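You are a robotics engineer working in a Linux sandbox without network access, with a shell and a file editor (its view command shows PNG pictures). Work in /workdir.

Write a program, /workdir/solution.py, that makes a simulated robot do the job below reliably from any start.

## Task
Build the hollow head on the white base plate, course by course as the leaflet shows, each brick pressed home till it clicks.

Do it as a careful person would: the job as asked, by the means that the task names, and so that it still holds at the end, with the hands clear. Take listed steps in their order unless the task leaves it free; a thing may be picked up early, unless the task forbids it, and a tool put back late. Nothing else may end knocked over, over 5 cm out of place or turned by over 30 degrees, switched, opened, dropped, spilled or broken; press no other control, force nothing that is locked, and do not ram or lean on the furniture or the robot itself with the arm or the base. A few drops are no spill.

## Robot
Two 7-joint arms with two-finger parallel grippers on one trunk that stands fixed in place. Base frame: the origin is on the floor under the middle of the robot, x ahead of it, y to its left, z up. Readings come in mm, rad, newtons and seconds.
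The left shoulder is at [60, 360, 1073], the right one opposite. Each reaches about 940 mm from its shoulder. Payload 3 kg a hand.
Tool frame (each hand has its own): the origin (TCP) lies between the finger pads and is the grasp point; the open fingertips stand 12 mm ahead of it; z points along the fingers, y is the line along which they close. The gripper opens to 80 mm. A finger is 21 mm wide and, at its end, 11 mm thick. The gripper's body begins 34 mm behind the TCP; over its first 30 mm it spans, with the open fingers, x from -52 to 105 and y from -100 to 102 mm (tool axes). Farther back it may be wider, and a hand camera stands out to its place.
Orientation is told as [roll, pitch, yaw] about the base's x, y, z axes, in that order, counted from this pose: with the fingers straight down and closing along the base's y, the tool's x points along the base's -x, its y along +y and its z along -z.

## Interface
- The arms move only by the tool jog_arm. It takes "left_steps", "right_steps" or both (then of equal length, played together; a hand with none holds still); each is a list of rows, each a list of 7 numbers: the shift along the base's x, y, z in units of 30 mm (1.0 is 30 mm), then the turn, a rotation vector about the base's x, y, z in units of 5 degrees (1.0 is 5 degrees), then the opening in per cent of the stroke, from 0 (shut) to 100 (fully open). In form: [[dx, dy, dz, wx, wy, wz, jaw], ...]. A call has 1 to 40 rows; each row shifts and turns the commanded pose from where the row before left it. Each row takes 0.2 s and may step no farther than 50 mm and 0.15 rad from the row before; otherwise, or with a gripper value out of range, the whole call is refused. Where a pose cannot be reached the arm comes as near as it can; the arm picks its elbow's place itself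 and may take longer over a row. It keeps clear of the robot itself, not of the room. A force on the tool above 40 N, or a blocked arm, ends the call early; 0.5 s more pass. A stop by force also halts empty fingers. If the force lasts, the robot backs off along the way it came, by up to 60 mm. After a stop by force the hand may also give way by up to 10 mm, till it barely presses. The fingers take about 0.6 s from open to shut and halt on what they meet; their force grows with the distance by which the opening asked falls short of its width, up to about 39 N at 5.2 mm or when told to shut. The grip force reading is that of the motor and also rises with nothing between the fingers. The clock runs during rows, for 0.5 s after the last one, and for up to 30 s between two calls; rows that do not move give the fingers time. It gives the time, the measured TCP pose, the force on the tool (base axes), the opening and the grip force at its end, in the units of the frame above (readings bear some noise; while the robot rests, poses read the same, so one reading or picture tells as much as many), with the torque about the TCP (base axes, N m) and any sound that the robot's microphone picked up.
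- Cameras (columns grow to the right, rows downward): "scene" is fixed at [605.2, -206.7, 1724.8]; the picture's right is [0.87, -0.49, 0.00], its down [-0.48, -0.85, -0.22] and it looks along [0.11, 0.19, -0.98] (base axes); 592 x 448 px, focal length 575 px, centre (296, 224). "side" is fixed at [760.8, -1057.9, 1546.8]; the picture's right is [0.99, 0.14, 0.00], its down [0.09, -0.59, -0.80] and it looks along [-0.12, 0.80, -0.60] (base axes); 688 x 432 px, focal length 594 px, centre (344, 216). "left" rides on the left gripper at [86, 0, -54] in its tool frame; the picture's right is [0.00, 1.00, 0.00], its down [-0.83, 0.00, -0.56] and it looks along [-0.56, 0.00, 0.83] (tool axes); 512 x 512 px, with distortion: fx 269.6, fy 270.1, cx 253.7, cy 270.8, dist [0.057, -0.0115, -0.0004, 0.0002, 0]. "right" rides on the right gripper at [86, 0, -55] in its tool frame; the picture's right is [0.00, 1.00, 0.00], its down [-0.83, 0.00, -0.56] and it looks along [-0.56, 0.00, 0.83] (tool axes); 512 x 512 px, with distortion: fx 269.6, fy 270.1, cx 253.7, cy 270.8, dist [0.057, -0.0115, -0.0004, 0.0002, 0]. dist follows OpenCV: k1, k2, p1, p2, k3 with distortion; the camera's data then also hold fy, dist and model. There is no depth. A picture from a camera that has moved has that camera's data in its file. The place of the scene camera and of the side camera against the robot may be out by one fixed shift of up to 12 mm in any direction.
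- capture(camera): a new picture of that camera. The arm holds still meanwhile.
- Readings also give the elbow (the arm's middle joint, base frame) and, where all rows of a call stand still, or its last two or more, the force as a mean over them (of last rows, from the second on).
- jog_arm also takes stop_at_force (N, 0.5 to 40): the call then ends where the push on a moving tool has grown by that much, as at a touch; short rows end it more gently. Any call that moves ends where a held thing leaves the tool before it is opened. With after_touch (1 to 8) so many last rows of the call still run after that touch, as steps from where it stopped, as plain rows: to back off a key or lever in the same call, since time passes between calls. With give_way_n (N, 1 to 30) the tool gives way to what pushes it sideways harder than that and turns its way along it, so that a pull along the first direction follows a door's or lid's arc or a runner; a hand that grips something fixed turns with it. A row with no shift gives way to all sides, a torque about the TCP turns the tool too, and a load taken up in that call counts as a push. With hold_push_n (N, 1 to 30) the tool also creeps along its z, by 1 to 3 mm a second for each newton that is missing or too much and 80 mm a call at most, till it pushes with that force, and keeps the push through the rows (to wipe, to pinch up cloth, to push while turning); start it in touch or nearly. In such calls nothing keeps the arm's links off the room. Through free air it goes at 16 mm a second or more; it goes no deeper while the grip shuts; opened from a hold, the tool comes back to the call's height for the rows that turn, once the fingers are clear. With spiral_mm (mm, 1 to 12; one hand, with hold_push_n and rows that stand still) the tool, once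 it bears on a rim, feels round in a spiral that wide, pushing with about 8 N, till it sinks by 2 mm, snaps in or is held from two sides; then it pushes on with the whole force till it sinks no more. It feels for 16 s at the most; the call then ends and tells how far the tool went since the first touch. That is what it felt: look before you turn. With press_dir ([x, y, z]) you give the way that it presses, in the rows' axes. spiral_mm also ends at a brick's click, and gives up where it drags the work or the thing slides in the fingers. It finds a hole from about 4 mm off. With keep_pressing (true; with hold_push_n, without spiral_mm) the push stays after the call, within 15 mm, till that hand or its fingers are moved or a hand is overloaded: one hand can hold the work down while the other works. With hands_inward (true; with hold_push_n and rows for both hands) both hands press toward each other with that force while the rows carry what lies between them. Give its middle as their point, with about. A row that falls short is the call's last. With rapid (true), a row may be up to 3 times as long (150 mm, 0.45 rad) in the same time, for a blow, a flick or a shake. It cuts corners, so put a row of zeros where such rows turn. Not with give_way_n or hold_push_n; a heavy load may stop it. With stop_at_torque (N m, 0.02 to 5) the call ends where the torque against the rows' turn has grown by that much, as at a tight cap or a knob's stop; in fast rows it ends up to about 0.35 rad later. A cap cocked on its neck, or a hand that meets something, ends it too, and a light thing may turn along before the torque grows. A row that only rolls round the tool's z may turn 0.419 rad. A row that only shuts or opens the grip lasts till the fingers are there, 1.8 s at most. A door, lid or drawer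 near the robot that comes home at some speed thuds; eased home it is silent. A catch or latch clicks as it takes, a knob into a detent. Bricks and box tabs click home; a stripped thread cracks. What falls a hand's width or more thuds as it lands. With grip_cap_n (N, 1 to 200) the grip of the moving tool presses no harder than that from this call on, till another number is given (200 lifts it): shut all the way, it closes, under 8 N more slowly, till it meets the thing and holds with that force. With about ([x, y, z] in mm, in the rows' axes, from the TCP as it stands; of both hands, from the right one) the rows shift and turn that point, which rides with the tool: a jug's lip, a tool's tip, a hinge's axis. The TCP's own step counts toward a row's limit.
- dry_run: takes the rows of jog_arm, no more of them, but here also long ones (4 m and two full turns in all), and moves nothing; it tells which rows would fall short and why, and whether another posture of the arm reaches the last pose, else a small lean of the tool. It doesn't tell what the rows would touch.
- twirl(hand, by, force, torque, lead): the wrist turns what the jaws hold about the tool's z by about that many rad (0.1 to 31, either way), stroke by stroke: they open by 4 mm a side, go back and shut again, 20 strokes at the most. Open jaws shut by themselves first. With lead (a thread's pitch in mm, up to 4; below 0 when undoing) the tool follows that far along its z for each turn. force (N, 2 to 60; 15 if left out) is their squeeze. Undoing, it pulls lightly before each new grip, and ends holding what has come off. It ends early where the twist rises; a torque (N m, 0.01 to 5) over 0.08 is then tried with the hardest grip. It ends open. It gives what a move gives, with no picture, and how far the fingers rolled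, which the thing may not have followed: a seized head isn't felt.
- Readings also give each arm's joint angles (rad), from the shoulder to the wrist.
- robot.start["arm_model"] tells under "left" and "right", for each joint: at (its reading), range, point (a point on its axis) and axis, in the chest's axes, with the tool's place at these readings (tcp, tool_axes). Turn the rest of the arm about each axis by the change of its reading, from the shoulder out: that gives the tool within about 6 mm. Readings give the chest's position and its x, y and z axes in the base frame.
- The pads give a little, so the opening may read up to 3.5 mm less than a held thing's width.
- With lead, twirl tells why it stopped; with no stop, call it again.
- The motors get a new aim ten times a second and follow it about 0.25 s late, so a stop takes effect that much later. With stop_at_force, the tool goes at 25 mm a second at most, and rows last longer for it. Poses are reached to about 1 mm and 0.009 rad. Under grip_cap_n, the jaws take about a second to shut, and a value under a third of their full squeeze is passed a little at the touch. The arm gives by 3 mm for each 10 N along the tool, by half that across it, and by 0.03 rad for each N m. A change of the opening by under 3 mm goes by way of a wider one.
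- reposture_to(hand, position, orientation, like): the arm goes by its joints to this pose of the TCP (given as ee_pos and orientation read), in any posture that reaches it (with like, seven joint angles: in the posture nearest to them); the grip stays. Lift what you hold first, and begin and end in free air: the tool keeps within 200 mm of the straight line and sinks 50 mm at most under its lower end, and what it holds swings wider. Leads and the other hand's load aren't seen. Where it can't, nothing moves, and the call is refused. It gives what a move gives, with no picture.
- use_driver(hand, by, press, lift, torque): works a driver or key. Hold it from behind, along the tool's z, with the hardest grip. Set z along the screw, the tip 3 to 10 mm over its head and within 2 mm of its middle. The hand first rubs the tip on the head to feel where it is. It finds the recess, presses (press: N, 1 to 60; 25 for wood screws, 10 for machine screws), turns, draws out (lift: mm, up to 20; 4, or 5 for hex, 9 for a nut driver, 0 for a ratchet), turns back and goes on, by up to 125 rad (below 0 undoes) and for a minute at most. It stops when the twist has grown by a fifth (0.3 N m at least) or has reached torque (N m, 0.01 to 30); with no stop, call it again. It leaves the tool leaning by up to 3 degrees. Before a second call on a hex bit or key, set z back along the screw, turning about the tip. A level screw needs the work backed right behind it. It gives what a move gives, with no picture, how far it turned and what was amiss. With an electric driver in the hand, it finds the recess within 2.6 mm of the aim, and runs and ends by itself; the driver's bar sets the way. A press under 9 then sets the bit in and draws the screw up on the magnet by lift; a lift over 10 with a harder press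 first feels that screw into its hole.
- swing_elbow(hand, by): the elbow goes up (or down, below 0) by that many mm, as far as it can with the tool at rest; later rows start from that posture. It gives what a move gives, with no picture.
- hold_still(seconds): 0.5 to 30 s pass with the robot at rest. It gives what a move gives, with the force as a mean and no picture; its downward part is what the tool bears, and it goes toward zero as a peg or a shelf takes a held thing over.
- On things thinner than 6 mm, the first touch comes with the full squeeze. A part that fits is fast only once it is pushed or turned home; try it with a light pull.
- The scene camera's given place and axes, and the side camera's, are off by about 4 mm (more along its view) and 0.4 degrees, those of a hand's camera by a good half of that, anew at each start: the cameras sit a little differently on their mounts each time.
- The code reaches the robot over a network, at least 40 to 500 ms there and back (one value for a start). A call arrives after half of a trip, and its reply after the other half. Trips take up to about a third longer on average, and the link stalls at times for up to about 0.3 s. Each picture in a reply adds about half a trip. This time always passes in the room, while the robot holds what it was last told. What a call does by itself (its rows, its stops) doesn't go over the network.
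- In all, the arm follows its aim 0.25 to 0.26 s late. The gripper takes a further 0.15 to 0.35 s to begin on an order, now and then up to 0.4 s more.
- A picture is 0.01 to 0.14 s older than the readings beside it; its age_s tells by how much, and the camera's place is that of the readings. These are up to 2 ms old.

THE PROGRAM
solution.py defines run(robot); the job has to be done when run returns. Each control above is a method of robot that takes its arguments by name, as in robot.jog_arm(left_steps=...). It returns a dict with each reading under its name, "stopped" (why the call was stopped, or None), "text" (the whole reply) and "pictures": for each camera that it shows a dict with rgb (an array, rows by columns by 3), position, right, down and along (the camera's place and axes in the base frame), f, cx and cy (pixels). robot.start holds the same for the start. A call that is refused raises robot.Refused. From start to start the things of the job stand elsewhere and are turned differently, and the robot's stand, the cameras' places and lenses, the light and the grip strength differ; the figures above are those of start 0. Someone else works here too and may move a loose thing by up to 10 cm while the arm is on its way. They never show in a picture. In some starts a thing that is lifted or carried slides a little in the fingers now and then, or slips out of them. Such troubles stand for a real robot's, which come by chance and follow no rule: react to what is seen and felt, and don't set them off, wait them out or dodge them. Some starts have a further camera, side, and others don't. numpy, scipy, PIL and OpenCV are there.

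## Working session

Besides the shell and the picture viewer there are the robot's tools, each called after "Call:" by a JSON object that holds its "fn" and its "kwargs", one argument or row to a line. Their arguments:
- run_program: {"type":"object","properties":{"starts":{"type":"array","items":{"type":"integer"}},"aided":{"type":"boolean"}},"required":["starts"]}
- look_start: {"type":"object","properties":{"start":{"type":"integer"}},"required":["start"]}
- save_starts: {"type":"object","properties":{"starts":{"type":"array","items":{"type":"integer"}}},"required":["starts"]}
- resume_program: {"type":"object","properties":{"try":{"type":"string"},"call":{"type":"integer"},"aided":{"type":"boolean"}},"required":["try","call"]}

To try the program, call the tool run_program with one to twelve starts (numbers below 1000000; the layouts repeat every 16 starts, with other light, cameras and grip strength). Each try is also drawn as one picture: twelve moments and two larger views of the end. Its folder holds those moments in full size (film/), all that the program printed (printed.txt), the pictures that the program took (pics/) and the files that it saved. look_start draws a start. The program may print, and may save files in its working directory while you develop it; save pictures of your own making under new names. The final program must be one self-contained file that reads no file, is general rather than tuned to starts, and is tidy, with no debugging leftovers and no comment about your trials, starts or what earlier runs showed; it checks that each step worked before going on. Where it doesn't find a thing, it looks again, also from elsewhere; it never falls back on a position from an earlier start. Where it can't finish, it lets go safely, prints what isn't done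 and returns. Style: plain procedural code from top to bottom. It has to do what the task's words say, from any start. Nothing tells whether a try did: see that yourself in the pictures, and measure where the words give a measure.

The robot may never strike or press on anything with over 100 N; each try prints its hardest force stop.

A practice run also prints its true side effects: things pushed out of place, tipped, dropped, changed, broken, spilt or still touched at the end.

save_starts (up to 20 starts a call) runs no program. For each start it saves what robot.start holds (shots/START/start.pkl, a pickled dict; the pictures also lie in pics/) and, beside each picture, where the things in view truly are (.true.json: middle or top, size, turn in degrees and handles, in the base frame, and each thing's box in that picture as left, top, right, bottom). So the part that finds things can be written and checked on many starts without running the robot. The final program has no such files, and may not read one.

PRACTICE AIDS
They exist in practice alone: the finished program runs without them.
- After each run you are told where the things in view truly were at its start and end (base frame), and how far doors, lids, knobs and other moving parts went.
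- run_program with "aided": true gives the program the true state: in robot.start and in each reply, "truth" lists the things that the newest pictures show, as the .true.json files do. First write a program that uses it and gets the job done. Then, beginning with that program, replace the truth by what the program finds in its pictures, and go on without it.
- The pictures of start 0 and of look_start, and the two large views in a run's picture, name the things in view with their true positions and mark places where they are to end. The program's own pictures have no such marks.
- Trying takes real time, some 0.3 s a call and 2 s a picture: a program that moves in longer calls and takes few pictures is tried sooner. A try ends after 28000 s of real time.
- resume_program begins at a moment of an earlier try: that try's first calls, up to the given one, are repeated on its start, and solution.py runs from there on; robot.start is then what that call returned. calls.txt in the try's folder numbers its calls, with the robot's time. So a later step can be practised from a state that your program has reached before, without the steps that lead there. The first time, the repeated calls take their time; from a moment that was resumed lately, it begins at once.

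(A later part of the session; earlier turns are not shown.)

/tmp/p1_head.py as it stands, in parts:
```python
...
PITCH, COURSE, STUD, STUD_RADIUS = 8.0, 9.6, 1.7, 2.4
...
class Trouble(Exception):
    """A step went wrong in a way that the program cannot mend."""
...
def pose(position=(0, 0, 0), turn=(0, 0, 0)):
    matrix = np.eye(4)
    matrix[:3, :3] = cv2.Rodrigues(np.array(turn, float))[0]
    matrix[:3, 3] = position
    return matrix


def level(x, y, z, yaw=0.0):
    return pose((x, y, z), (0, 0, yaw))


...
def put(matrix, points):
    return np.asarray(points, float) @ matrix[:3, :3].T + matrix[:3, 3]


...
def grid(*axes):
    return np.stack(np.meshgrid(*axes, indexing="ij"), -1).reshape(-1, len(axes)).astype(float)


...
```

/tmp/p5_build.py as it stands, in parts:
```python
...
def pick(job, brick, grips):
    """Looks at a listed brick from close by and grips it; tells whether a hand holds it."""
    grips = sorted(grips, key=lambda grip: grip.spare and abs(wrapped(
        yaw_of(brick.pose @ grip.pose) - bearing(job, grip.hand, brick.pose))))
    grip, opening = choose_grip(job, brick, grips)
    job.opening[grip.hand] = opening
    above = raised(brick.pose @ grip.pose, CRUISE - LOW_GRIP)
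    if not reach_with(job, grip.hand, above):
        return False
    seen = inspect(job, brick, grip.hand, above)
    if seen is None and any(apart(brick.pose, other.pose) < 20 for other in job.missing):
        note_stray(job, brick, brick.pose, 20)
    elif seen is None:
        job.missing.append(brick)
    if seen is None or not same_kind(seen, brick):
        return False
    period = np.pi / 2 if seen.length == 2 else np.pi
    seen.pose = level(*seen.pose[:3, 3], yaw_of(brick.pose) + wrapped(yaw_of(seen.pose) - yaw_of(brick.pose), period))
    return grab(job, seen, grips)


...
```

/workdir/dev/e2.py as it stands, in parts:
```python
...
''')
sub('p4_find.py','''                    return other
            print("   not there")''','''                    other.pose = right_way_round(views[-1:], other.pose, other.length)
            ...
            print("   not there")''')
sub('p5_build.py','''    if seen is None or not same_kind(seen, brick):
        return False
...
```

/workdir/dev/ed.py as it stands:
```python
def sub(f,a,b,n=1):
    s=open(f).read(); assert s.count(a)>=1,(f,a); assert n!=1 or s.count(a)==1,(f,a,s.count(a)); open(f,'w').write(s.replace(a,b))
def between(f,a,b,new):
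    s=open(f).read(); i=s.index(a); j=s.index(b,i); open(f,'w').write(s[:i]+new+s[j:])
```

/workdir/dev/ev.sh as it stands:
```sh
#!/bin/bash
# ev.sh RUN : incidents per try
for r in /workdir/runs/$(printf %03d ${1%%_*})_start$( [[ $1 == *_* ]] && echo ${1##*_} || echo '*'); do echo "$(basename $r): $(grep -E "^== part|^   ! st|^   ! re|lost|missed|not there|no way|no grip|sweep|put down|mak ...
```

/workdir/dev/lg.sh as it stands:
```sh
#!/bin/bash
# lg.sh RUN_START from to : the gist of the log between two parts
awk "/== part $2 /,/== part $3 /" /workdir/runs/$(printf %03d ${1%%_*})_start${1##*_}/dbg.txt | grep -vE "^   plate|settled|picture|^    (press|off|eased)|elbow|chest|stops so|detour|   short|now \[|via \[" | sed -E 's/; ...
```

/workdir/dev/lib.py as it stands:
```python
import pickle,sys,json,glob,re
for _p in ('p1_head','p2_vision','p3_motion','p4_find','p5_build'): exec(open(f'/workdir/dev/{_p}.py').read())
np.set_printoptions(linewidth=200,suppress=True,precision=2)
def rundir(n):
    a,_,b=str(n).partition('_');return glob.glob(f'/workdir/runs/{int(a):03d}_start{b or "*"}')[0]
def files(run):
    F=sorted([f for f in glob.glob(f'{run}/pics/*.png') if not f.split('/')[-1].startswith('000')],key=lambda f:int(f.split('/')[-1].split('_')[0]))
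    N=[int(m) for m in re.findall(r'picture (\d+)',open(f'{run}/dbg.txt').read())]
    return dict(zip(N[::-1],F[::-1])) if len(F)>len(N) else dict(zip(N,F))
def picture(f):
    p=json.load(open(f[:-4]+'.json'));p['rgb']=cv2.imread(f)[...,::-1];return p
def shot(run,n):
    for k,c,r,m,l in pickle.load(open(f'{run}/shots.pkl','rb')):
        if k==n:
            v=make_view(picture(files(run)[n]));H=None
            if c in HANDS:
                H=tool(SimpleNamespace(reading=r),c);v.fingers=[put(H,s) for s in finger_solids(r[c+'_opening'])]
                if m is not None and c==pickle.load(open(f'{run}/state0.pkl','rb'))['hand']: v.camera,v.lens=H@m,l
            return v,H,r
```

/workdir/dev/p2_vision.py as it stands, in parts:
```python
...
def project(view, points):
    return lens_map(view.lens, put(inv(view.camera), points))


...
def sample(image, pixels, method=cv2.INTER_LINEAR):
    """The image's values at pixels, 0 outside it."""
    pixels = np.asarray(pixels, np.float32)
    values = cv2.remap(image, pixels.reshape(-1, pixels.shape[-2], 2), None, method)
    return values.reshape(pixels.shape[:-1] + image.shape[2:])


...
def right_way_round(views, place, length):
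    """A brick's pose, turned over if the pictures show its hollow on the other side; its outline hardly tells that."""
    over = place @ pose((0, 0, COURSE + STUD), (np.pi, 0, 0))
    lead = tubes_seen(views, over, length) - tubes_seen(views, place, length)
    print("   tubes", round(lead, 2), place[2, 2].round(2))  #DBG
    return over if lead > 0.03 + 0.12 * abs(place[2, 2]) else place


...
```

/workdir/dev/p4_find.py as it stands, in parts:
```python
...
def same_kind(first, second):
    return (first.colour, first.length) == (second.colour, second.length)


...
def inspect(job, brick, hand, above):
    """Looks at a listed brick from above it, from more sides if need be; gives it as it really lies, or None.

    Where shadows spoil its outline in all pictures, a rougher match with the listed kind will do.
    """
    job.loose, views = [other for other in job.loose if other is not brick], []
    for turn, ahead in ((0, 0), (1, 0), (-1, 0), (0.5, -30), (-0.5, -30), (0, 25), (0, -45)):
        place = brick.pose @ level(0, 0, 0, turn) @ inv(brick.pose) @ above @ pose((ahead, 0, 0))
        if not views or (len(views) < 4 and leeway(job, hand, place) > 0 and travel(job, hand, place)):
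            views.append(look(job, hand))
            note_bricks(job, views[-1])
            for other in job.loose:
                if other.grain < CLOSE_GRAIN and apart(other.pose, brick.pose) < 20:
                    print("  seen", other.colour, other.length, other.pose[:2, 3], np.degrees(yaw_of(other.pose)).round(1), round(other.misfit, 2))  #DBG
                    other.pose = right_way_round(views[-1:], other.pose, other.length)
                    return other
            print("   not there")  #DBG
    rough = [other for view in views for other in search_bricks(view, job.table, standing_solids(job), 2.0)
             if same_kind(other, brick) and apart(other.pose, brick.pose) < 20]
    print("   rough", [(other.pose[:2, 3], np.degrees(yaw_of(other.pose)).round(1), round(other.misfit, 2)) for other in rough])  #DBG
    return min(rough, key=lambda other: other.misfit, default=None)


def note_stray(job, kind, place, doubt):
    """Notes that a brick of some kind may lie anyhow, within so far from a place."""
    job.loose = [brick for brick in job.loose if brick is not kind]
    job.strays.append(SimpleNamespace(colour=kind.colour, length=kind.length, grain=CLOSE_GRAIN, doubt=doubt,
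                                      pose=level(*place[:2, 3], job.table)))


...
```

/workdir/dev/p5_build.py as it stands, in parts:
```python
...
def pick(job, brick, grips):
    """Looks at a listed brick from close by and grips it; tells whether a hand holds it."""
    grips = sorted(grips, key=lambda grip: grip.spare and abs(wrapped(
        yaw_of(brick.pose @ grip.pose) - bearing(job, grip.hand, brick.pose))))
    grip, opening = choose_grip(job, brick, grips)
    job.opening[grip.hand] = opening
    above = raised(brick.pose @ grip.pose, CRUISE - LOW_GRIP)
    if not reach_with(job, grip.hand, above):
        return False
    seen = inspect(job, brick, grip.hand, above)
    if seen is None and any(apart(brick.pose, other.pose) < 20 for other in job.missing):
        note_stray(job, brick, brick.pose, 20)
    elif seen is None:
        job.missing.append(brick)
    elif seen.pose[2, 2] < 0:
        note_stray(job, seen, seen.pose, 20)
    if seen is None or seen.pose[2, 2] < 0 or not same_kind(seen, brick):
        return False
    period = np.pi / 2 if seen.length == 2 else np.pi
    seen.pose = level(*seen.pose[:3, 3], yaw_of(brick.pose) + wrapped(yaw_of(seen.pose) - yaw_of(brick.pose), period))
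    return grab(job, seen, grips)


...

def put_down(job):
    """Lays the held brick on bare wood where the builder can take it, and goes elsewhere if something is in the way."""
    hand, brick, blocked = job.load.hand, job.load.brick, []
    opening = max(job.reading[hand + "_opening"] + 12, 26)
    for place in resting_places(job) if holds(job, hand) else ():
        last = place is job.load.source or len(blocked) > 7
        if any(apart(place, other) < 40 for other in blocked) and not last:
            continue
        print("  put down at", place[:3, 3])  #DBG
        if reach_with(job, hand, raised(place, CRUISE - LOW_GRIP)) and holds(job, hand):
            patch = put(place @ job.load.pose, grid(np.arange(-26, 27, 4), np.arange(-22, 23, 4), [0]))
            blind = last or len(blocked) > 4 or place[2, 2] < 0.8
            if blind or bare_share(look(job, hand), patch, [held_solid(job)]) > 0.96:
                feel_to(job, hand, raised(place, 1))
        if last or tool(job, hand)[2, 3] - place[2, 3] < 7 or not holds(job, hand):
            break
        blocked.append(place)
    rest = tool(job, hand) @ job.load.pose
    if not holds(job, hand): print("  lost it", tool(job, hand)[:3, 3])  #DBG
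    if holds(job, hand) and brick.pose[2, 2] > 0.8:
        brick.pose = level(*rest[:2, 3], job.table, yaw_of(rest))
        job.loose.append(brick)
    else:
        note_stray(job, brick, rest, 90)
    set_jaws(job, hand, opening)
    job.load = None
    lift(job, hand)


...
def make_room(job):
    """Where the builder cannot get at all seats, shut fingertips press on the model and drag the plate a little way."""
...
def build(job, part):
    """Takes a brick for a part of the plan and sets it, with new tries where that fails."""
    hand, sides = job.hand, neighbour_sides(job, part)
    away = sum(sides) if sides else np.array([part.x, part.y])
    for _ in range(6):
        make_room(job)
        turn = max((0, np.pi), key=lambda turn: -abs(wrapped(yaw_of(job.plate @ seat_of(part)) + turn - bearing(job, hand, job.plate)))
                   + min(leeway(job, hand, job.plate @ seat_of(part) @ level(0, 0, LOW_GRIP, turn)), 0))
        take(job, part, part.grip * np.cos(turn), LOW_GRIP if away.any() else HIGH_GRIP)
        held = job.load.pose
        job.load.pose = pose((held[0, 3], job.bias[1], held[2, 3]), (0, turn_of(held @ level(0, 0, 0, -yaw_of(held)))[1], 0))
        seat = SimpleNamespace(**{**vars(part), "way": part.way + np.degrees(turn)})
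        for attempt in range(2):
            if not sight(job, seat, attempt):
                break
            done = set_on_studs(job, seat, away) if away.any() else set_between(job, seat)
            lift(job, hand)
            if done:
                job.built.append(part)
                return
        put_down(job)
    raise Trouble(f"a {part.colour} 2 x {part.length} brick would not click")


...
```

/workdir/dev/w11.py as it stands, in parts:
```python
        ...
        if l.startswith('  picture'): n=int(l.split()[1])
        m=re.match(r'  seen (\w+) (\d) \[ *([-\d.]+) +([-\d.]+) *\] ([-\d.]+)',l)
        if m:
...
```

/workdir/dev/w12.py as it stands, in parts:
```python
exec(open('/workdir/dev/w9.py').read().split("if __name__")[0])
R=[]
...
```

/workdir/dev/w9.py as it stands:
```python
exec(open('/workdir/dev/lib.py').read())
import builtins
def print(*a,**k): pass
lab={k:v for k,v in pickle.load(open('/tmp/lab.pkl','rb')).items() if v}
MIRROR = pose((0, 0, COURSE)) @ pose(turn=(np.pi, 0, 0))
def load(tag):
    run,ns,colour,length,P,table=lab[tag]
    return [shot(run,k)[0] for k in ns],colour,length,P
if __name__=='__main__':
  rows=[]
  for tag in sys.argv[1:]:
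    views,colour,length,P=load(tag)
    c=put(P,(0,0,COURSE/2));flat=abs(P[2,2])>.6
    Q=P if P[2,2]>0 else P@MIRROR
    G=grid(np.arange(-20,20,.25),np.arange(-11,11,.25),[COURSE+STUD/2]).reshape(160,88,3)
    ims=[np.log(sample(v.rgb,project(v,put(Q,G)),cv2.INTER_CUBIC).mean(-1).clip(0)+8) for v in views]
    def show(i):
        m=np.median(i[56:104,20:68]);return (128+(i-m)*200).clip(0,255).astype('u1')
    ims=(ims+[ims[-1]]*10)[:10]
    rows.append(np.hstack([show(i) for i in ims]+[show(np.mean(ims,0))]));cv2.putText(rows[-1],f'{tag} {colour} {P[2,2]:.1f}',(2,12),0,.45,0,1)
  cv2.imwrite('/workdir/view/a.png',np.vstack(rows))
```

Call:
{"fn": "run_program", "kwargs": {
  "starts": [100,101,102,103,106,108,113,114],
  "aided": true
}}

```text
start 100: the program ran to its end; ended at 1434 s after 854 calls; force stops 0; side effects: none; picture: runs/033_start100/film.png
truly, at the start (base frame, mm): white base plate middle [512.0, 103.0, 742.0], turned 30.0 degrees; black two-by-four brick middle [670.0, -91.0, 746.0], turned -62.0 degrees; yellow two-by-four brick middle [489.0, 255.0, 746.0], turned -35.0 degrees; black two-by-four brick middle [641.0, -157.0, 746.0], turned 3.0 degrees; black two-by-four brick middle [744.0, -102.0, 746.0], turned -171.0 degrees; black two-by-six brick middle [570.0, 269.0, 746.0], turned 164.0 degrees; black two-by-six brick middle [524.0, -34.0, 746.0], turned -30.0 degrees; black two-by-six brick middle [538.0, 386.0, 746.0], turned 117.0 degrees; black two-by-six brick middle [597.0, -59.0, 746.0], turned 147.0 degrees; black two-by-four brick middle [696.0, 15.0, 746.0], turned 121.0 degrees; black two-by-four brick middle [542.0, 211.0, 746.0], turned -75.0 degrees; black two-by-four brick middle [405.0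, 310.0, 746.0], turned 43.0 degrees; yellow two-by-two brick middle [423.0, 136.0, 746.0], turned -19.0 degrees; black two-by-two brick middle [341.0, 193.0, 746.0], turned -32.0 degrees; yellow two-by-two brick middle [660.0, 88.0, 746.0], turned 138.0 degrees; black two-by-four brick middle [403.0, 201.0, 746.0], turned -49.0 degrees
truly, at the end (base frame, mm): white base plate middle [512.0, 105.0, 742.0], turned 31.0 degrees; black two-by-four brick middle [491.0, 92.0, 768.0], turned -59.0 degrees; yellow two-by-four brick middle [524.0, 84.0, 749.0], turned 31.0 degrees; black two-by-four brick middle [533.0, 117.0, 768.0], turned -59.0 degrees; black two-by-four brick middle [500.0, 125.0, 778.0], turned -149.0 degrees; black two-by-six brick middle [506.0, 129.0, 758.0], turned -149.0 degrees; black two-by-six brick middle [518.0, 80.0, 758.0], turned 31.0 degrees; black two-by-six brick middle [537.0, 110.0, 758.0], turned 121.0 degrees; black two-by-six brick middle [487.0, 99.0, 758.0], turned 121.0 degrees; black two-by-four brick middle [532.0, 117.0, 749.0], turned 121.0 degrees; black two-by-four brick middle [500.0, 125.0, 749.0], turned 31.0 degrees; black two-by-four brick middle [500.0, 125.0, 768.0], turned 31.0 degrees; yellow two-by-two brick middle [511.0, 76.0, 768.0], turned -59.0 degrees; black two-by-two brick middle [524.0, 84.0, 768.0], turned 121.0 degrees; yellow two-by-two brick middle [538.0, 92.0, 768.0], turned 121.0 degrees; black two-by-four brick middle [491.0, 92.0, 749.0], turned -59.0 degrees
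18 of 18 bricks are pressed home.

start 101: the program ran to its end; ended at 1771 s after 927 calls; force stops 0; side effects: none; picture: runs/033_start101/film.png
truly, at the start (base frame, mm): white base plate middle [524.0, -45.0, 742.0], turned -48.0 degrees; black two-by-four brick middle [742.0, -257.0, 746.0], turned 51.0 degrees; yellow two-by-four brick middle [420.0, 256.0, 746.0], turned -55.0 degrees; black two-by-four brick middle [663.0, -230.0, 746.0], turned -158.0 degrees; black two-by-four brick middle [816.0, -109.0, 746.0], turned -113.0 degrees; black two-by-six brick middle [553.0, 118.0, 746.0], turned 109.0 degrees; black two-by-six brick middle [690.0, -138.0, 746.0], turned -22.0 degrees; black two-by-six brick middle [511.0, 194.0, 746.0], turned -54.0 degrees; black two-by-six brick middle [589.0, -154.0, 746.0], turned 23.0 degrees; black two-by-four brick middle [766.0, -45.0, 746.0], turned -139.0 degrees; black two-by-four brick middle [577.0, 47.0, 746.0], turned -4.0 degrees; black two-by-four brick middle [469.0, 128.0, 746.0], turned -62.0 degrees; yellow two-by-two brick middle [436.0, 81.0, 746.0], turned 148.0 degrees; black two-by-two brick middle [390.0, 103.0, 746.0], turned -158.0 degrees; yellow two-by-two brick middle [640.0, -171.0, 746.0], turned -23.0 degrees; black two-by-four brick middle [363.0, 56.0, 746.0], turned -132.0 degrees
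truly, at the end (base frame, mm): white base plate middle [527.0, -46.0, 742.0], turned -50.0 degrees; black two-by-four brick middle [508.0, -62.0, 778.0], turned -50.0 degrees; yellow two-by-four brick middle [508.0, -62.0, 749.0], turned 130.0 degrees; black two-by-four brick middle [542.0, -64.0, 749.0], turned -140.0 degrees; black two-by-four brick middle [545.0, -31.0, 778.0], turned 130.0 degrees; black two-by-six brick middle [550.0, -37.0, 758.0], turned -50.0 degrees; black two-by-six brick middle [536.0, -70.0, 758.0], turned 40.0 degrees; black two-by-six brick middle [517.0, -23.0, 758.0], turned -140.0 degrees; black two-by-six brick middle [503.0, -56.0, 758.0], turned -50.0 degrees; black two-by-four brick middle [511.0, -28.0, 768.0], turned -140.0 degrees; black two-by-four brick middle [545.0, -31.0, 768.0], turned -50.0 degrees; black two-by-four brick middle [545.0, -31.0, 749.0], turned 130.0 degrees; yellow two-by-two brick middle [519.0, -74.0, 768.0], turned 130.0 degrees; black two-by-two brick middle [508.0, -62.0, 768.0], turned 130.0 degrees; yellow two-by-two brick middle [498.0, -49.0, 768.0], turned 40.0 degrees; black two-by-four brick middle [511.0, -28.0, 749.0], turned -140.0 degrees
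18 of 18 bricks are pressed home.

start 102: the program ran to its end; ended at 1276 s after 750 calls; force stops 3, the hardest at 40 N; side effects: none; picture: runs/033_start102/film.png
truly, at the start (base frame, mm): white base plate middle [552.0, -12.0, 742.0], turned 1.0 degrees; black two-by-four brick middle [647.0, -246.0, 746.0], turned 56.0 degrees; yellow two-by-four brick middle [385.0, 182.0, 746.0], turned 166.0 degrees; black two-by-four brick middle [745.0, -191.0, 746.0], turned -1.0 degrees; black two-by-four brick middle [837.0, -224.0, 746.0], turned -129.0 degrees; black two-by-six brick middle [511.0, 155.0, 746.0], turned -119.0 degrees; black two-by-six brick middle [619.0, -182.0, 746.0], turned -47.0 degrees; black two-by-six brick middle [445.0, 158.0, 746.0], turned 33.0 degrees; black two-by-six brick middle [517.0, -171.0, 746.0], turned -44.0 degrees; black two-by-four brick middle [665.0, -121.0, 746.0], turned 16.0 degrees; black two-by-four brick middle [403.0, 3.0, 746.0], turned 112.0 degrees; black two-by-four brick middle [424.0, -62.0, 746.0], turned -20.0 degrees; yellow two-by-two brick middle [372.0, -29.0, 746.0], turned -41.0 degrees; black two-by-two brick middle [316.0, 36.0, 746.0], turned 154.0 degrees; yellow two-by-two brick middle [664.0, -50.0, 746.0], turned -11.0 degrees; black two-by-four brick middle [380.0, 68.0, 746.0], turned -49.0 degrees
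truly, at the end (base frame, mm): white base plate middle [560.0, -2.0, 742.0], turned -1.0 degrees; black two-by-four brick middle [647.0, -246.0, 746.0], turned 56.0 degrees; yellow two-by-four brick middle [559.0, -26.0, 749.0], turned 179.0 degrees; black two-by-four brick middle [745.0, -191.0, 746.0], turned -1.0 degrees; black two-by-four brick middle [837.0, -224.0, 746.0], turned -129.0 degrees; black two-by-six brick middle [511.0, 155.0, 746.0], turned -119.0 degrees; black two-by-six brick middle [619.0, -182.0, 746.0], turned -47.0 degrees; black two-by-six brick middle [445.0, 158.0, 746.0], turned 33.0 degrees; black two-by-six brick middle [545.0, -104.0, 746.0], turned -8.0 degrees; black two-by-four brick middle [584.0, -2.0, 749.0], turned 89.0 degrees; black two-by-four brick middle [536.0, -2.0, 749.0], turned 89.0 degrees; black two-by-four brick middle [560.0, 22.0, 749.0], turned -1.0 degrees; yellow two-by-two brick middle [372.0, -29.0, 746.0], turned -41.0 degrees; black two-by-two brick middle [316.0, 36.0, 746.0], turned 154.0 degrees; yellow two-by-two brick middle [654.0, -61.0, 746.0], turned 168.0 degrees; black two-by-four brick middle [380.0, 68.0, 746.0], turned -49.0 degrees
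Stopped: dev: too many calls for one part.
4 of 18 bricks are pressed home.

start 103: the program ran to its end; ended at 1513 s after 952 calls; force stops 0; side effects: none; picture: runs/033_start103/film.png
truly, at the start (base frame, mm): white base plate middle [552.0, 0.0, 742.0], turned 139.0 degrees; black two-by-four brick middle [686.0, -207.0, 746.0], turned 136.0 degrees; yellow two-by-four brick middle [462.0, 208.0, 746.0], turned 55.0 degrees; black two-by-four brick middle [738.0, -192.0, 746.0], turned -117.0 degrees; black two-by-four brick middle [620.0, -80.0, 746.0], turned 55.0 degrees; black two-by-six brick middle [556.0, 173.0, 746.0], turned -7.0 degrees; black two-by-six brick middle [690.0, 33.0, 746.0], turned -45.0 degrees; black two-by-six brick middle [514.0, 278.0, 746.0], turned 166.0 degrees; black two-by-six brick middle [513.0, -91.0, 746.0], turned 85.0 degrees; black two-by-four brick middle [706.0, -134.0, 746.0], turned 132.0 degrees; black two-by-four brick middle [452.0, 116.0, 746.0], turned -127.0 degrees; black two-by-four brick middle [591.0, 213.0, 746.0], turned -32.0 degrees; yellow two-by-two brick middle [510.0, 102.0, 746.0], turned -66.0 degrees; black two-by-two brick middle [308.0, 159.0, 746.0], turned -70.0 degrees; yellow two-by-two brick middle [708.0, -70.0, 746.0], turned -121.0 degrees; black two-by-four brick middle [380.0, 218.0, 746.0], turned -33.0 degrees
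truly, at the end (base frame, mm): white base plate middle [553.0, 0.0, 742.0], turned 141.0 degrees; black two-by-four brick middle [534.0, 15.0, 768.0], turned -129.0 degrees; yellow two-by-four brick middle [538.0, -18.0, 749.0], turned -39.0 degrees; black two-by-four brick middle [572.0, -15.0, 768.0], turned -129.0 degrees; black two-by-four brick middle [568.0, 19.0, 749.0], turned -39.0 degrees; black two-by-six brick middle [574.0, 14.0, 758.0], turned 141.0 degrees; black two-by-six brick middle [532.0, -13.0, 758.0], turned -39.0 degrees; black two-by-six brick middle [567.0, -21.0, 758.0], turned -129.0 degrees; black two-by-six brick middle [539.0, 22.0, 758.0], turned 51.0 degrees; black two-by-four brick middle [572.0, -15.0, 749.0], turned -129.0 degrees; black two-by-four brick middle [534.0, 15.0, 749.0], turned -129.0 degrees; black two-by-four brick middle [568.0, 19.0, 778.0], turned -39.0 degrees; yellow two-by-two brick middle [526.0, -8.0, 768.0], turned -39.0 degrees; black two-by-two brick middle [538.0, -18.0, 768.0], turned 141.0 degrees; yellow two-by-two brick middle [551.0, -28.0, 768.0], turned -129.0 degrees; black two-by-four brick middle [538.0, -18.0, 778.0], turned 141.0 degrees
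18 of 18 bricks are pressed home.

start 106: the program ran to its end; ended at 1680 s after 1031 calls; force stops 0; side effects: none; picture: runs/033_start106/film.png
truly, at the start (base frame, mm): white base plate middle [591.0, -85.0, 742.0], turned -66.0 degrees; black two-by-four brick middle [785.0, -89.0, 746.0], turned 100.0 degrees; yellow two-by-four brick middle [347.0, 102.0, 746.0], turned -78.0 degrees; black two-by-four brick middle [693.0, -262.0, 746.0], turned -144.0 degrees; black two-by-four brick middle [734.0, -220.0, 746.0], turned -38.0 degrees; black two-by-six brick middle [559.0, 118.0, 746.0], turned -33.0 degrees; black two-by-six brick middle [690.0, -173.0, 746.0], turned -48.0 degrees; black two-by-six brick middle [512.0, 185.0, 746.0], turned 51.0 degrees; black two-by-six brick middle [649.0, -234.0, 746.0], turned 28.0 degrees; black two-by-four brick middle [772.0, -13.0, 746.0], turned 109.0 degrees; black two-by-four brick middle [494.0, 2.0, 746.0], turned 148.0 degrees; black two-by-four brick middle [514.0, 61.0, 746.0], turned -18.0 degrees; yellow two-by-two brick middle [421.0, 4.0, 746.0], turned 13.0 degrees; black two-by-two brick middle [438.0, 195.0, 746.0], turned -135.0 degrees; yellow two-by-two brick middle [727.0, -144.0, 746.0], turned -127.0 degrees; black two-by-four brick middle [463.0, 129.0, 746.0], turned -32.0 degrees
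truly, at the end (base frame, mm): white base plate middle [594.0, -83.0, 742.0], turned -60.0 degrees; black two-by-four brick middle [606.0, -104.0, 749.0], turned 30.0 degrees; yellow two-by-four brick middle [573.0, -95.0, 749.0], turned -60.0 degrees; black two-by-four brick middle [582.0, -63.0, 768.0], turned -150.0 degrees; black two-by-four brick middle [615.0, -72.0, 768.0], turned 120.0 degrees; black two-by-six brick middle [589.0, -59.0, 758.0], turned 30.0 degrees; black two-by-six brick middle [570.0, -88.0, 758.0], turned 119.0 degrees; black two-by-six brick middle [599.0, -108.0, 758.0], turned 30.0 degrees; black two-by-six brick middle [619.0, -79.0, 758.0], turned 120.0 degrees; black two-by-four brick middle [615.0, -72.0, 778.0], turned 120.0 degrees; black two-by-four brick middle [615.0, -72.0, 749.0], turned -60.0 degrees; black two-by-four brick middle [582.0, -63.0, 749.0], turned 30.0 degrees; yellow two-by-two brick middle [581.0, -109.0, 768.0], turned 30.0 degrees; black two-by-two brick middle [574.0, -95.0, 768.0], turned 30.0 degrees; yellow two-by-two brick middle [566.0, -81.0, 768.0], turned -151.0 degrees; black two-by-four brick middle [574.0, -95.0, 778.0], turned -61.0 degrees
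18 of 18 bricks are pressed home.

start 108: the program ran to its end; ended at 1950 s after 1015 calls; force stops 0; side effects: none; picture: runs/033_start108/film.png
truly, at the start (base frame, mm): white base plate middle [599.0, 47.0, 742.0], turned -22.0 degrees; black two-by-four brick middle [675.0, -21.0, 746.0], turned 141.0 degrees; yellow two-by-four brick middle [485.0, 236.0, 746.0], turned 121.0 degrees; black two-by-four brick middle [715.0, -152.0, 746.0], turned -147.0 degrees; black two-by-four brick middle [808.0, -82.0, 746.0], turned 116.0 degrees; black two-by-six brick middle [592.0, 346.0, 746.0], turned -99.0 degrees; black two-by-six brick middle [719.0, 5.0, 746.0], turned -165.0 degrees; black two-by-six brick middle [593.0, 425.0, 746.0], turned -36.0 degrees; black two-by-six brick middle [674.0, -115.0, 746.0], turned 139.0 degrees; black two-by-four brick middle [771.0, 56.0, 746.0], turned 103.0 degrees; black two-by-four brick middle [624.0, 215.0, 746.0], turned 0.0 degrees; black two-by-four brick middle [540.0, 294.0, 746.0], turned 110.0 degrees; yellow two-by-two brick middle [476.0, 175.0, 746.0], turned 73.0 degrees; black two-by-two brick middle [450.0, 359.0, 746.0], turned 69.0 degrees; yellow two-by-two brick middle [667.0, 147.0, 746.0], turned -131.0 degrees; black two-by-four brick middle [545.0, 205.0, 746.0], turned -18.0 degrees
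truly, at the end (base frame, mm): white base plate middle [595.0, 49.0, 742.0], turned -22.0 degrees; black two-by-four brick middle [604.0, 71.0, 768.0], turned 158.0 degrees; yellow two-by-four brick middle [586.0, 27.0, 749.0], turned 158.0 degrees; black two-by-four brick middle [586.0, 27.0, 778.0], turned 158.0 degrees; black two-by-four brick middle [604.0, 71.0, 778.0], turned 158.0 degrees; black two-by-six brick middle [576.0, 65.0, 758.0], turned -112.0 degrees; black two-by-six brick middle [614.0, 33.0, 758.0], turned 68.0 degrees; black two-by-six brick middle [611.0, 68.0, 758.0], turned -22.0 degrees; black two-by-six brick middle [579.0, 30.0, 758.0], turned 158.0 degrees; black two-by-four brick middle [617.0, 40.0, 768.0], turned 68.0 degrees; black two-by-four brick middle [573.0, 58.0, 749.0], turned -112.0 degrees; black two-by-four brick middle [573.0, 58.0, 768.0], turned 68.0 degrees; yellow two-by-two brick middle [601.0, 21.0, 768.0], turned -22.0 degrees; black two-by-two brick middle [586.0, 27.0, 768.0], turned 68.0 degrees; yellow two-by-two brick middle [571.0, 33.0, 768.0], turned 68.0 degrees; black two-by-four brick middle [604.0, 71.0, 749.0], turned -22.0 degrees
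18 of 18 bricks are pressed home.

start 113: the program ran to its end; ended at 1050 s after 703 calls; force stops 0; side effects: none; picture: runs/033_start113/film.png
truly, at the start (base frame, mm): white base plate middle [624.0, -20.0, 742.0], turned -94.0 degrees; black two-by-four brick middle [633.0, -123.0, 746.0], turned 144.0 degrees; yellow two-by-four brick middle [673.0, 248.0, 746.0], turned 109.0 degrees; black two-by-four brick middle [556.0, -195.0, 746.0], turned -41.0 degrees; black two-by-four brick middle [759.0, -246.0, 746.0], turned 17.0 degrees; black two-by-six brick middle [740.0, 67.0, 746.0], turned 102.0 degrees; black two-by-six brick middle [724.0, -7.0, 746.0], turned -24.0 degrees; black two-by-six brick middle [808.0, 275.0, 746.0], turned -172.0 degrees; black two-by-six brick middle [560.0, -111.0, 746.0], turned 157.0 degrees; black two-by-four brick middle [810.0, -64.0, 746.0], turned 116.0 degrees; black two-by-four brick middle [648.0, 140.0, 746.0], turned -119.0 degrees; black two-by-four brick middle [758.0, 156.0, 746.0], turned -179.0 degrees; yellow two-by-two brick middle [562.0, 151.0, 746.0], turned -134.0 degrees; black two-by-two brick middle [591.0, 269.0, 746.0], turned -89.0 degrees; yellow two-by-two brick middle [690.0, -177.0, 746.0], turned -163.0 degrees; black two-by-four brick middle [579.0, 212.0, 746.0], turned 21.0 degrees
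truly, at the end (base frame, mm): 
Stopped: a black 2 x 6 brick would not click.
5 of 18 bricks are pressed home.

start 114: the program ran to its end; ended at 1571 s after 922 calls; force stops 0; side effects: none; picture: runs/033_start114/film.png
truly, at the start (base frame, mm): white base plate middle [676.0, 111.0, 742.0], turned -44.0 degrees; black two-by-four brick middle [853.0, -32.0, 746.0], turned 103.0 degrees; yellow two-by-four brick middle [587.0, 403.0, 746.0], turned 112.0 degrees; black two-by-four brick middle [778.0, -110.0, 746.0], turned 27.0 degrees; black two-by-four brick middle [866.0, -205.0, 746.0], turned 31.0 degrees; black two-by-six brick middle [609.0, 307.0, 746.0], turned 60.0 degrees; black two-by-six brick middle [749.0, 13.0, 746.0], turned -137.0 degrees; black two-by-six brick middle [668.0, 351.0, 746.0], turned 160.0 degrees; black two-by-six brick middle [654.0, 16.0, 746.0], turned -48.0 degrees; black two-by-four brick middle [871.0, 79.0, 746.0], turned 14.0 degrees; black two-by-four brick middle [650.0, 213.0, 746.0], turned -139.0 degrees; black two-by-four brick middle [547.0, 259.0, 746.0], turned -71.0 degrees; yellow two-by-two brick middle [459.0, 164.0, 746.0], turned -28.0 degrees; black two-by-two brick middle [403.0, 249.0, 746.0], turned 164.0 degrees; yellow two-by-two brick middle [763.0, -40.0, 746.0], turned 29.0 degrees; black two-by-four brick middle [538.0, 178.0, 746.0], turned 66.0 degrees
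truly, at the end (base frame, mm): white base plate middle [668.0, 116.0, 742.0], turned -42.0 degrees; black two-by-four brick middle [686.0, 100.0, 768.0], turned -132.0 degrees; yellow two-by-four brick middle [652.0, 98.0, 749.0], turned 138.0 degrees; black two-by-four brick middle [652.0, 98.0, 778.0], turned -42.0 degrees; black two-by-four brick middle [684.0, 134.0, 778.0], turned -42.0 degrees; black two-by-six brick middle [690.0, 129.0, 758.0], turned -42.0 degrees; black two-by-six brick middle [646.0, 104.0, 758.0], turned 138.0 degrees; black two-by-six brick middle [655.0, 138.0, 758.0], turned -132.0 degrees; black two-by-six brick middle [680.0, 94.0, 758.0], turned 48.0 degrees; black two-by-four brick middle [650.0, 132.0, 768.0], turned 48.0 degrees; black two-by-four brick middle [684.0, 134.0, 749.0], turned 138.0 degrees; black two-by-four brick middle [685.0, 100.0, 749.0], turned 48.0 degrees; yellow two-by-two brick middle [640.0, 109.0, 768.0], turned 48.0 degrees; black two-by-two brick middle [652.0, 98.0, 768.0], turned 138.0 degrees; yellow two-by-two brick middle [663.0, 87.0, 768.0], turned 138.0 degrees; black two-by-four brick middle [650.0, 132.0, 749.0], turned 48.0 degrees
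18 of 18 bricks are pressed home.
```

```bash
cd /workdir/dev; ./ev.sh 33; for s in 102 113; do echo == $s; grep -E "sabotage" ../runs/033_start$s/dbg.txt | tr '\n' ';'; echo; done; ./lg.sh 33_102 4 5 150 | head -90
```

```text
033_start100: [0]   missed 0.3 U put touch [3] lost put put put [7] put [13] put lost put [14] put [15] put [17] put put put 18 of 18 bricks are pressed home. 
033_start101: [0] U put put put put [2] lost put [7] gone gone gone gone   sweep gone gone put [11] caught [12] put put put [14] lost put [15] put [17] SLIP lost put put 18 of 18 bricks are pressed home. 
033_start102: [0] put put U lost put [2] lost put [4] F40 put F40 put put put caught F40   regrip put Stopped: dev: too many calls for one part. put U 4 of 18 bricks are pressed home. 
033_start103: [0] U put put put put SLIP lost put [5] put put put lost put [7] put [13] lost put [15] put [17] 18 of 18 bricks are pressed home. 
033_start106: [0] put put SLIP lost put [5]   missed 0.0 [7] SLIP lost [11] put put put put [13] put put put [15] put [17] put lost put put put 18 of 18 bricks are pressed home. 
033_start108: [0] put put [6] gone gone [7] put lost put put R put put put [10] put [11] lost put [13] put put put put put [14] put [15] put [17] put gone   regrip 18 of 18 bricks are pressed home. 
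033_start113: [0] put put put put [5] put put put put put put Stopped: a black 2 x 6 brick would not click. 5 of 18 bricks are pressed home. 
033_start114: [0] put put put [1] put put put put [7] caught   regrip put put put [9] put lost put [10] put [12] put [14] put [15] put [17] 18 of 18 bricks are pressed home. 
== 102
  sabotage 50 black 6 1.0;  sabotage 77 black 6 -1.0;  sabotage 97 yellow 2 1.0;  sabotage 125 yellow 2 -0.98;  sabotage done;
== 113
  sabotage 49 black 6 1.0;  sabotage 76 black 6 -1.0;  sabotage 90 black 2 1.0;  sabotage 118 black 2 0.0;  sabotage 154 black 2 -0.99;  sabotage done;
== part 4 black 6 call 317 t 600.5 loose 15 20:29:45
 seen black 6 [ 526.82 -115.92] 175.5 0.19
 tubes 0.08 1.0
 gripped right 34.0 14.9 23.7 [ -6.17 -0.36 -15.91] 0
 plate [549.44 -12.07] -0.5 end 1.0199999999999978
 plate [549.44 -12.7 ] -0.45 end 1.0199999999999978
 plate [549.37 -11.76] -0.66 end -0.18000000000000327
 ! row 3 force on the tool passed its limit at 40 N 
 put down at [ 552.83 -116.73 755.64]
 seen black 6 [ 548.42 -117.19] 175.5 0.2
 tubes -0.02 1.0
 gripped right 34.0 15.3 24.3 [ -6.03 0.2 -15.81] 0
 plate [553.58 -8.57] -0.53 end 0.13999999999999702
 plate [553.76 -8.91] -0.5 end -0.06000000000000316
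 ! row 4 force on the tool passed its limit at 40 N 
 put down at [ 553.21 -116.73 755.82]
 seen black 6 [ 543.02 -119.92] 166.5 0.4
 tubes 0.04 1.0
 gripped right 34.0 15.2 23.6 [ -5.78 -0.04 -15.9 ] 0
 plate [554.82 -9.72] -0.61 end 1.0199999999999978
 plate [554.92 -9.74] -0.6 end 0.9799999999999978
 plate [557.25 -8.35] -0.44 end 2.299999999999999
 plate [557.33 -8.76] -0.55 end 2.539999999999999
 put down at [ 573.7 -116.24 755.72]
 seen black 6 [ 565.23 -114.16] -0.0 0.19
 tubes 0.02 1.0
 gripped right 34.0 15.1 24.3 [ -5.43 -0.02 -15.09] 0
 plate [557.31 -8.76] -0.5 end 0.8199999999999976
 plate [556.62 -7.17] -0.68 end -0.1000000000000032
 put down at [ 552.03 -116.63 755. ]
 seen black 6 [ 545.28 -116.11] 171.7 0.13
 tubes 0.02 1.0
 gripped right 34.0 15.3 24.4 [ -6.08 0.24 -15.02] 0
 plate [555.98 -6.12] -1.03 end 0.8599999999999977
 caught
 ! row 3 force on the tool passed its limit at 40 N 
 regrip
 plate [559.48 -4.9 ] -1.08 end 1.3799999999999981
 plate [559.7 -5.17] -1.07 end 1.3799999999999981
 put down at [ 551.74 -104.53 754.34]
Stopped: dev: too many calls for one part.
 put down at [ 551.74 -104.53 754.34]
 unfold [0.449, 0.541, 0.143, 2.033, -0.14, 0.581, 0.703] [554. -27. 816.9]
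left 211 [1.76 3.16 4.14] [ 0.02 -0.26 0.12]
Not done: step 4, black 2 x 6 brick.
Not done: step 4, black 2 x 6 brick.
Not done: step 5, black 2 x 6 brick.
Not done: step 5, black 2 x 6 brick.
Not done: step 6, black 2 x 4 brick.
Not done: step 6, black 2 x 4 brick.
Not done: step 6, black 2 x 4 brick.
Not done: step 7, yellow 2 x 2 brick.
Not done: step 7, yellow 2 x 2 brick.
Not done: step 7, black 2 x 2 brick.
Not done: step 8, black 2 x 4 brick.
Not done: step 8, black 2 x 4 brick.
Not done: step 9, yellow 2 x 3 brick.
Not done: step 9, yellow 2 x 3 brick.
4 of 18 bricks are pressed home.
```

```bash
cd /workdir/dev; cat > w13.py <<'E'
exec(open('/workdir/dev/lib.py').read())
import builtins
def print(*a,**k): pass
def looks(rn,part=None):
    run=rundir(rn);L=open(f'{run}/dbg.txt').read().splitlines();n=None;table=pickle.load(open(f'{run}/state0.pkl','rb'))['table'];p=0
    for i,l in enumerate(L):
        if l.startswith('== part'): p=int(l.split()[2])
        if l.startswith('  picture'): n=int(l.split()[1])
        m=re.match(r'  seen (\w+) (\d) \[ *([-\d.]+) +([-\d.]+) *\] ([-\d.]+)',l)
        if m and part in (None,p): yield run,n,m[1],int(m[2]),level(float(m[3]),float(m[4]),table,np.radians(float(m[5]))),float(L[i+1].split()[1]) if 'tubes' in L[i+1] else 0
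if __name__=='__main__':
  ims=[]
  for rn,part in (('33_102',4),('33_113',5)):
    for run,n,c,length,P,t in list(looks(rn,part))[:5]:
        v=shot(run,n)[0]
        G=grid(np.arange(-30,30,.15),np.arange(-14,14,.15),[COURSE+STUD]).reshape(400,-1,3)
        i=sample(v.light,project(v,put(P,G)),cv2.INTER_CUBIC);m=np.median(i[104:296,50:136])
        i=(128+(i-m)*200).clip(0,255).astype('u1');cv2.putText(i,f'{n} {t} {np.exp(m)-8:.0f}',(2,12),0,.45,0,1);ims.append(i)
  cv2.imwrite('/workdir/view/a.png',np.vstack([np.hstack(ims[:5]),np.hstack(ims[5:])]))
  for s in (100,101,102,103,106,108,113,114): builtins.print(s,[(c[0],l,t) for _,_,c,l,_,t in looks(f'33_{s}') if t>0.05])
E
python3 w13.py
```

```text
100 [('y', 3, 0.4)]
101 [('y', 2, 0.29)]
102 [('b', 6, 0.08)]
103 [('y', 4, 0.3), ('b', 6, 0.18)]
106 [('y', 2, 0.4), ('b', 2, 0.2)]
108 [('b', 6, 0.46), ('b', 6, 0.09), ('b', 6, 0.09), ('b', 2, 0.14), ('b', 2, 0.15), ('b', 2, 0.16)]
113 [('b', 6, 0.12), ('b', 6, 0.11), ('b', 6, 0.11), ('b', 6, 0.12), ('b', 6, 0.09), ('b', 6, 0.14)]
114 [('b', 4, 0.2), ('b', 6, 0.07), ('b', 6, 0.43)]
```

View /workdir/view/a.png

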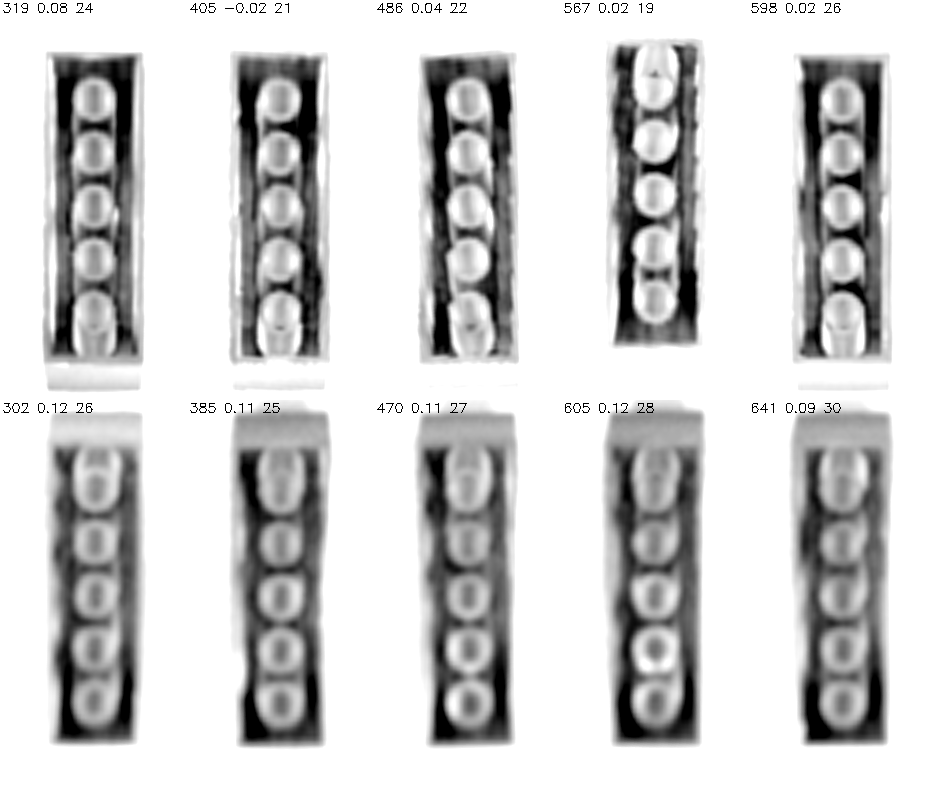

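```bash
cd /workdir/dev; cat > w14.py <<'E'
exec(open('/workdir/dev/w9.py').read().split("if __name__")[0])
exec(open('/workdir/dev/w13.py').read().split("if __name__")[0])
OVER=pose((0, 0, COURSE+STUD), (np.pi, 0, 0))
def marks(view, place, length):
    angles, near = np.arange(12) * np.pi / 6, np.arange(-3, 3.1, 0.5)
    rings = np.multiply.outer((1.0, 2.7, 4.6), np.c_[np.cos(angles), np.sin(angles), 0 * angles])
    tubes = grid(near, near, [0])[:, None] + grid((np.arange(1, length) - length / 2) * PITCH, [0], [0])
    eye = put(inv(place), view.camera[:3, 3])
    if -eye[2] < 0.35 * norm(eye): return np.full(5,-9.)
    inner, rim, outer = sample(view.light, project(view, put(place, tubes[:, :, None] + rings[:, None, None]))).reshape(3, len(tubes), -1)
    return np.array([np.percentile(rim - np.maximum(inner, outer), 40, axis=1).max(),np.percentile(rim - outer, 40, axis=1).max(),
      np.percentile(rim - outer, 25, axis=1).max(),(np.percentile(rim,25,axis=1) - np.median(outer,axis=1)).max(),np.percentile(2*rim - outer-inner, 30, axis=1).max()])
U,D,S=[],[],[]
for tag in lab:
    views,colour,length,P=load(tag)
    a,b=(np.max([marks(v,Q,length) for v in views],0) for Q in (P,P@OVER))
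    (U if P[2,2]>.6 else D if P[2,2]<-.6 else S).append(b if P[2,2]>.6 else a if P[2,2]<-.6 else a-b)
builtins.print('strays: upright top3',np.sort(U,0)[-3:].T.tolist().__repr__()[:0],np.sort(U,0)[-3:].T,'down low3',np.sort(D,0)[:3].T,'side',np.array(S).T,sep='\n')
U,D=[],[]
for s in (100,101,102,103,106,108,113,114):
    for run,n,c,l,P,t in looks(f'33_{s}'):
        (D if t>0.05 or (s==102 and l==6) else U).append(marks(shot(run,n)[0],P@OVER,l))
for s in (109,110,125,126,136,139,141,157):
    for run,n,c,l,P,t in looks(f'29_{s}'): U.append(marks(shot(run,n)[0],P@OVER,l))
builtins.print('looks',len(U),len(D),np.sort(U,0)[-4:].T,np.sort(D,0)[:5].T,sep='\n')
E
python3 w14.py
```

```text
strays: upright top3

[[0.03 0.05 0.05]
 [0.35 0.39 0.45]
 [0.17 0.21 0.32]
 [0.32 0.34 0.63]
 [0.5  0.51 0.53]]
down low3
[[0.57 0.59 0.59]
 [0.65 0.65 0.67]
 [0.44 0.44 0.46]
 [0.63 0.64 0.68]
 [1.3  1.33 1.35]]
side
[[ 0.13  0.11  0.12  0.14  0.15]
 [ 0.1   0.1   0.06 -0.02  0.18]
 [ 0.09  0.11  0.04 -0.03  0.19]
 [ 0.15  0.1   0.1   0.05  0.33]
 [ 0.21  0.14  0.1   0.26  0.19]]
looks
341
26
[[0.03 0.03 0.04 0.04]
 [0.24 0.24 0.26 0.47]
 [0.1  0.11 0.11 0.12]
 [0.31 0.34 0.35 0.58]
 [0.36 0.38 0.38 0.44]]
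[[0.05 0.06 0.07 0.08 0.11]
 [0.35 0.42 0.45 0.45 0.47]
 [0.19 0.27 0.31 0.32 0.32]
 [0.37 0.42 0.45 0.46 0.47]
 [0.35 0.47 0.48 0.5  0.51]]
```

```bash
cd /workdir/dev; cat > e3.py <<'E'
exec(open('ed.py').read())
sub('p4_find.py','''                    other.pose = right_way_round(views[-1:], other.pose, other.length)
''','')
sub('p5_build.py','''    elif seen.pose[2, 2] < 0:
        note_stray(job, seen, seen.pose, 20)
    if seen is None or seen.pose[2, 2] < 0 or not same_kind(seen, brick):
''','''    if seen is None or not same_kind(seen, brick):
''')
sub('p5_build.py','''def put_down(job):
    """Lays the held brick on bare wood where the builder can take it, and goes elsewhere if something is in the way."""
''','''def put_down(job, suspect=False):
    """Lays the held brick on bare wood where the builder can take it, and goes elsewhere if something is in the way.

    A brick that was lost, or that may not stand upright, is noted as a stray.
    """
''')
sub('p5_build.py','and brick.pose[2, 2] > 0.8:\n        brick.pose = level','and brick.pose[2, 2] > 0.8 and not suspect:\n        brick.pose = level')
sub('p5_build.py','''    for _ in range(6):
        make_room(job)''','''    for failures in range(7):
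        make_room(job)''')
sub('p5_build.py','''        put_down(job)
    raise Trouble(f"a {part''','''        put_down(job, suspect=failures % 2 == 1)
    raise Trouble(f"a {part''')
E
python3 e3.py; ./lg.sh 33_101 7 8 170 | head -50; echo; ./lg.sh 33_106 5 6 170 | head -12;  ./lg.sh 33_106 7 8 170 | head -14; echo;  ./lg.sh 33_100 0 1 170 | head -12
```

```text
== part 7 black 6 call 406 t 802.6 loose 11 20:33:23
 not there
 not there
 not there
 not there
 rough []
 sweep
right hand out of reach, approached as far as the arm can: row 1
 not there
 not there
 seen black 6 [ 689.85 -138.01] 157.5 0.69
 tubes -0.02 1.0
 gripped right 65.80000000000041 46.5 42.8 [ 0.2 -0.07 -14.87] 0.0
 put down at [ 715.68 -173.63 754.8 ]
 seen black 6 [ 715.89 -173.73] 154.5 0.38
 tubes -0.01 1.0
 gripped right 34.0 14.5 43.5 [ -7.82 -0.02 -15.79] 0
 plate [526.55 -47.4 ] -48.53 end -0.06000000000000316
 ! None click
 clicked; bias [-0.04 0.02]
== part 8 black 4 call 455 t 901.9 loose 10 20:35:22

== part 5 black 6 call 289 t 491.3 loose 13 20:28:34
 seen black 6 [ 648.72 -234.37] 28.5 0.43
 tubes -0.02 1.0
 missed 0.0
 stray 318 black 6 [ 648.72 -234.37] views 10 truth [([693.0, -262.0, 746.0], 32.0, -144.0, 0)]
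 stray fit [ 597.19 -300.9 745.66] [ 0.68 -0.59 -44.71] cover -0.9
 seen black 6 [ 663.77 -151.75] 157.5 0.45
 tubes -0.03 1.0
 gripped right 34.0 14.6 36.5 [ -6.4 -0.35 -15.14] 0
 plate [591.51 -83.87] -64.18 end -0.06000000000000316
 ! None click
 clicked; bias [-0.02 0.13]
== part 7 black 6 call 376 t 632.4 loose 11 20:31:23
 seen black 6 [511.96 184.74] 51.0 0.41
 tubes -0.02 1.0
 gripped right 34.0 14.4 35.8 [ -7.73 -0.05 -15.9 ] 0
 ! row 9 held thing left the tool
 lost it [568.8 83.4 816.1]
 stray 405 black 6 [562.9 78.49] views 10 truth [([511.0, 185.0, 746.0], 48.0, 47.0, 0), ([463.0, 129.0, 746.0], 32.0, -32.0, 0)]
 stray fit [659.98 174.22 745.32] [ 0. 0. -32.96] cover 0.0
 seen black 6 [510.84 185.42] 46.5 0.4
 tubes -0.01 1.0
 gripped right 34.0 14.7 36.0 [ -8.84 1.04 -16.35] 0
 plate [592.02 -84.75] -63.64 end 0.059999999999996945
 ! None click
 clicked; bias [0. 0.09]

== part 0 yellow 4 call 30 t 52.0 loose 18 20:19:45
 stray 50 black 2 [342.94 192.26] views 10 truth [([341.0, 193.0, 746.0], 16.0, -32.0, 0)]
 stray fit [341.24 193. 745.16] [ -0.47 2.08 -123.85] cover 250.9
 tubes 0.01 1.0
 sabotage 50 black 2 1.0
 missed 0.3
 unfold [-0.028, 0.494, 0.199, 2.354, -2.574, -0.567, 0.62] [340. 192.6 814.4]
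 stray 79 black 2 [341.15 192.77] views 10 truth []
 stray fit [396.47 200.16 759.44] [ 108.7 -56.75 -148.46] cover -142.9
 sabotage 79 black 2 None
 stray 99 yellow 3 [462.76 190.63] views 10 truth []
 stray fit [462.6 189.96 746.16] [ -4.76 3.47 177.87] cover 463.8
```

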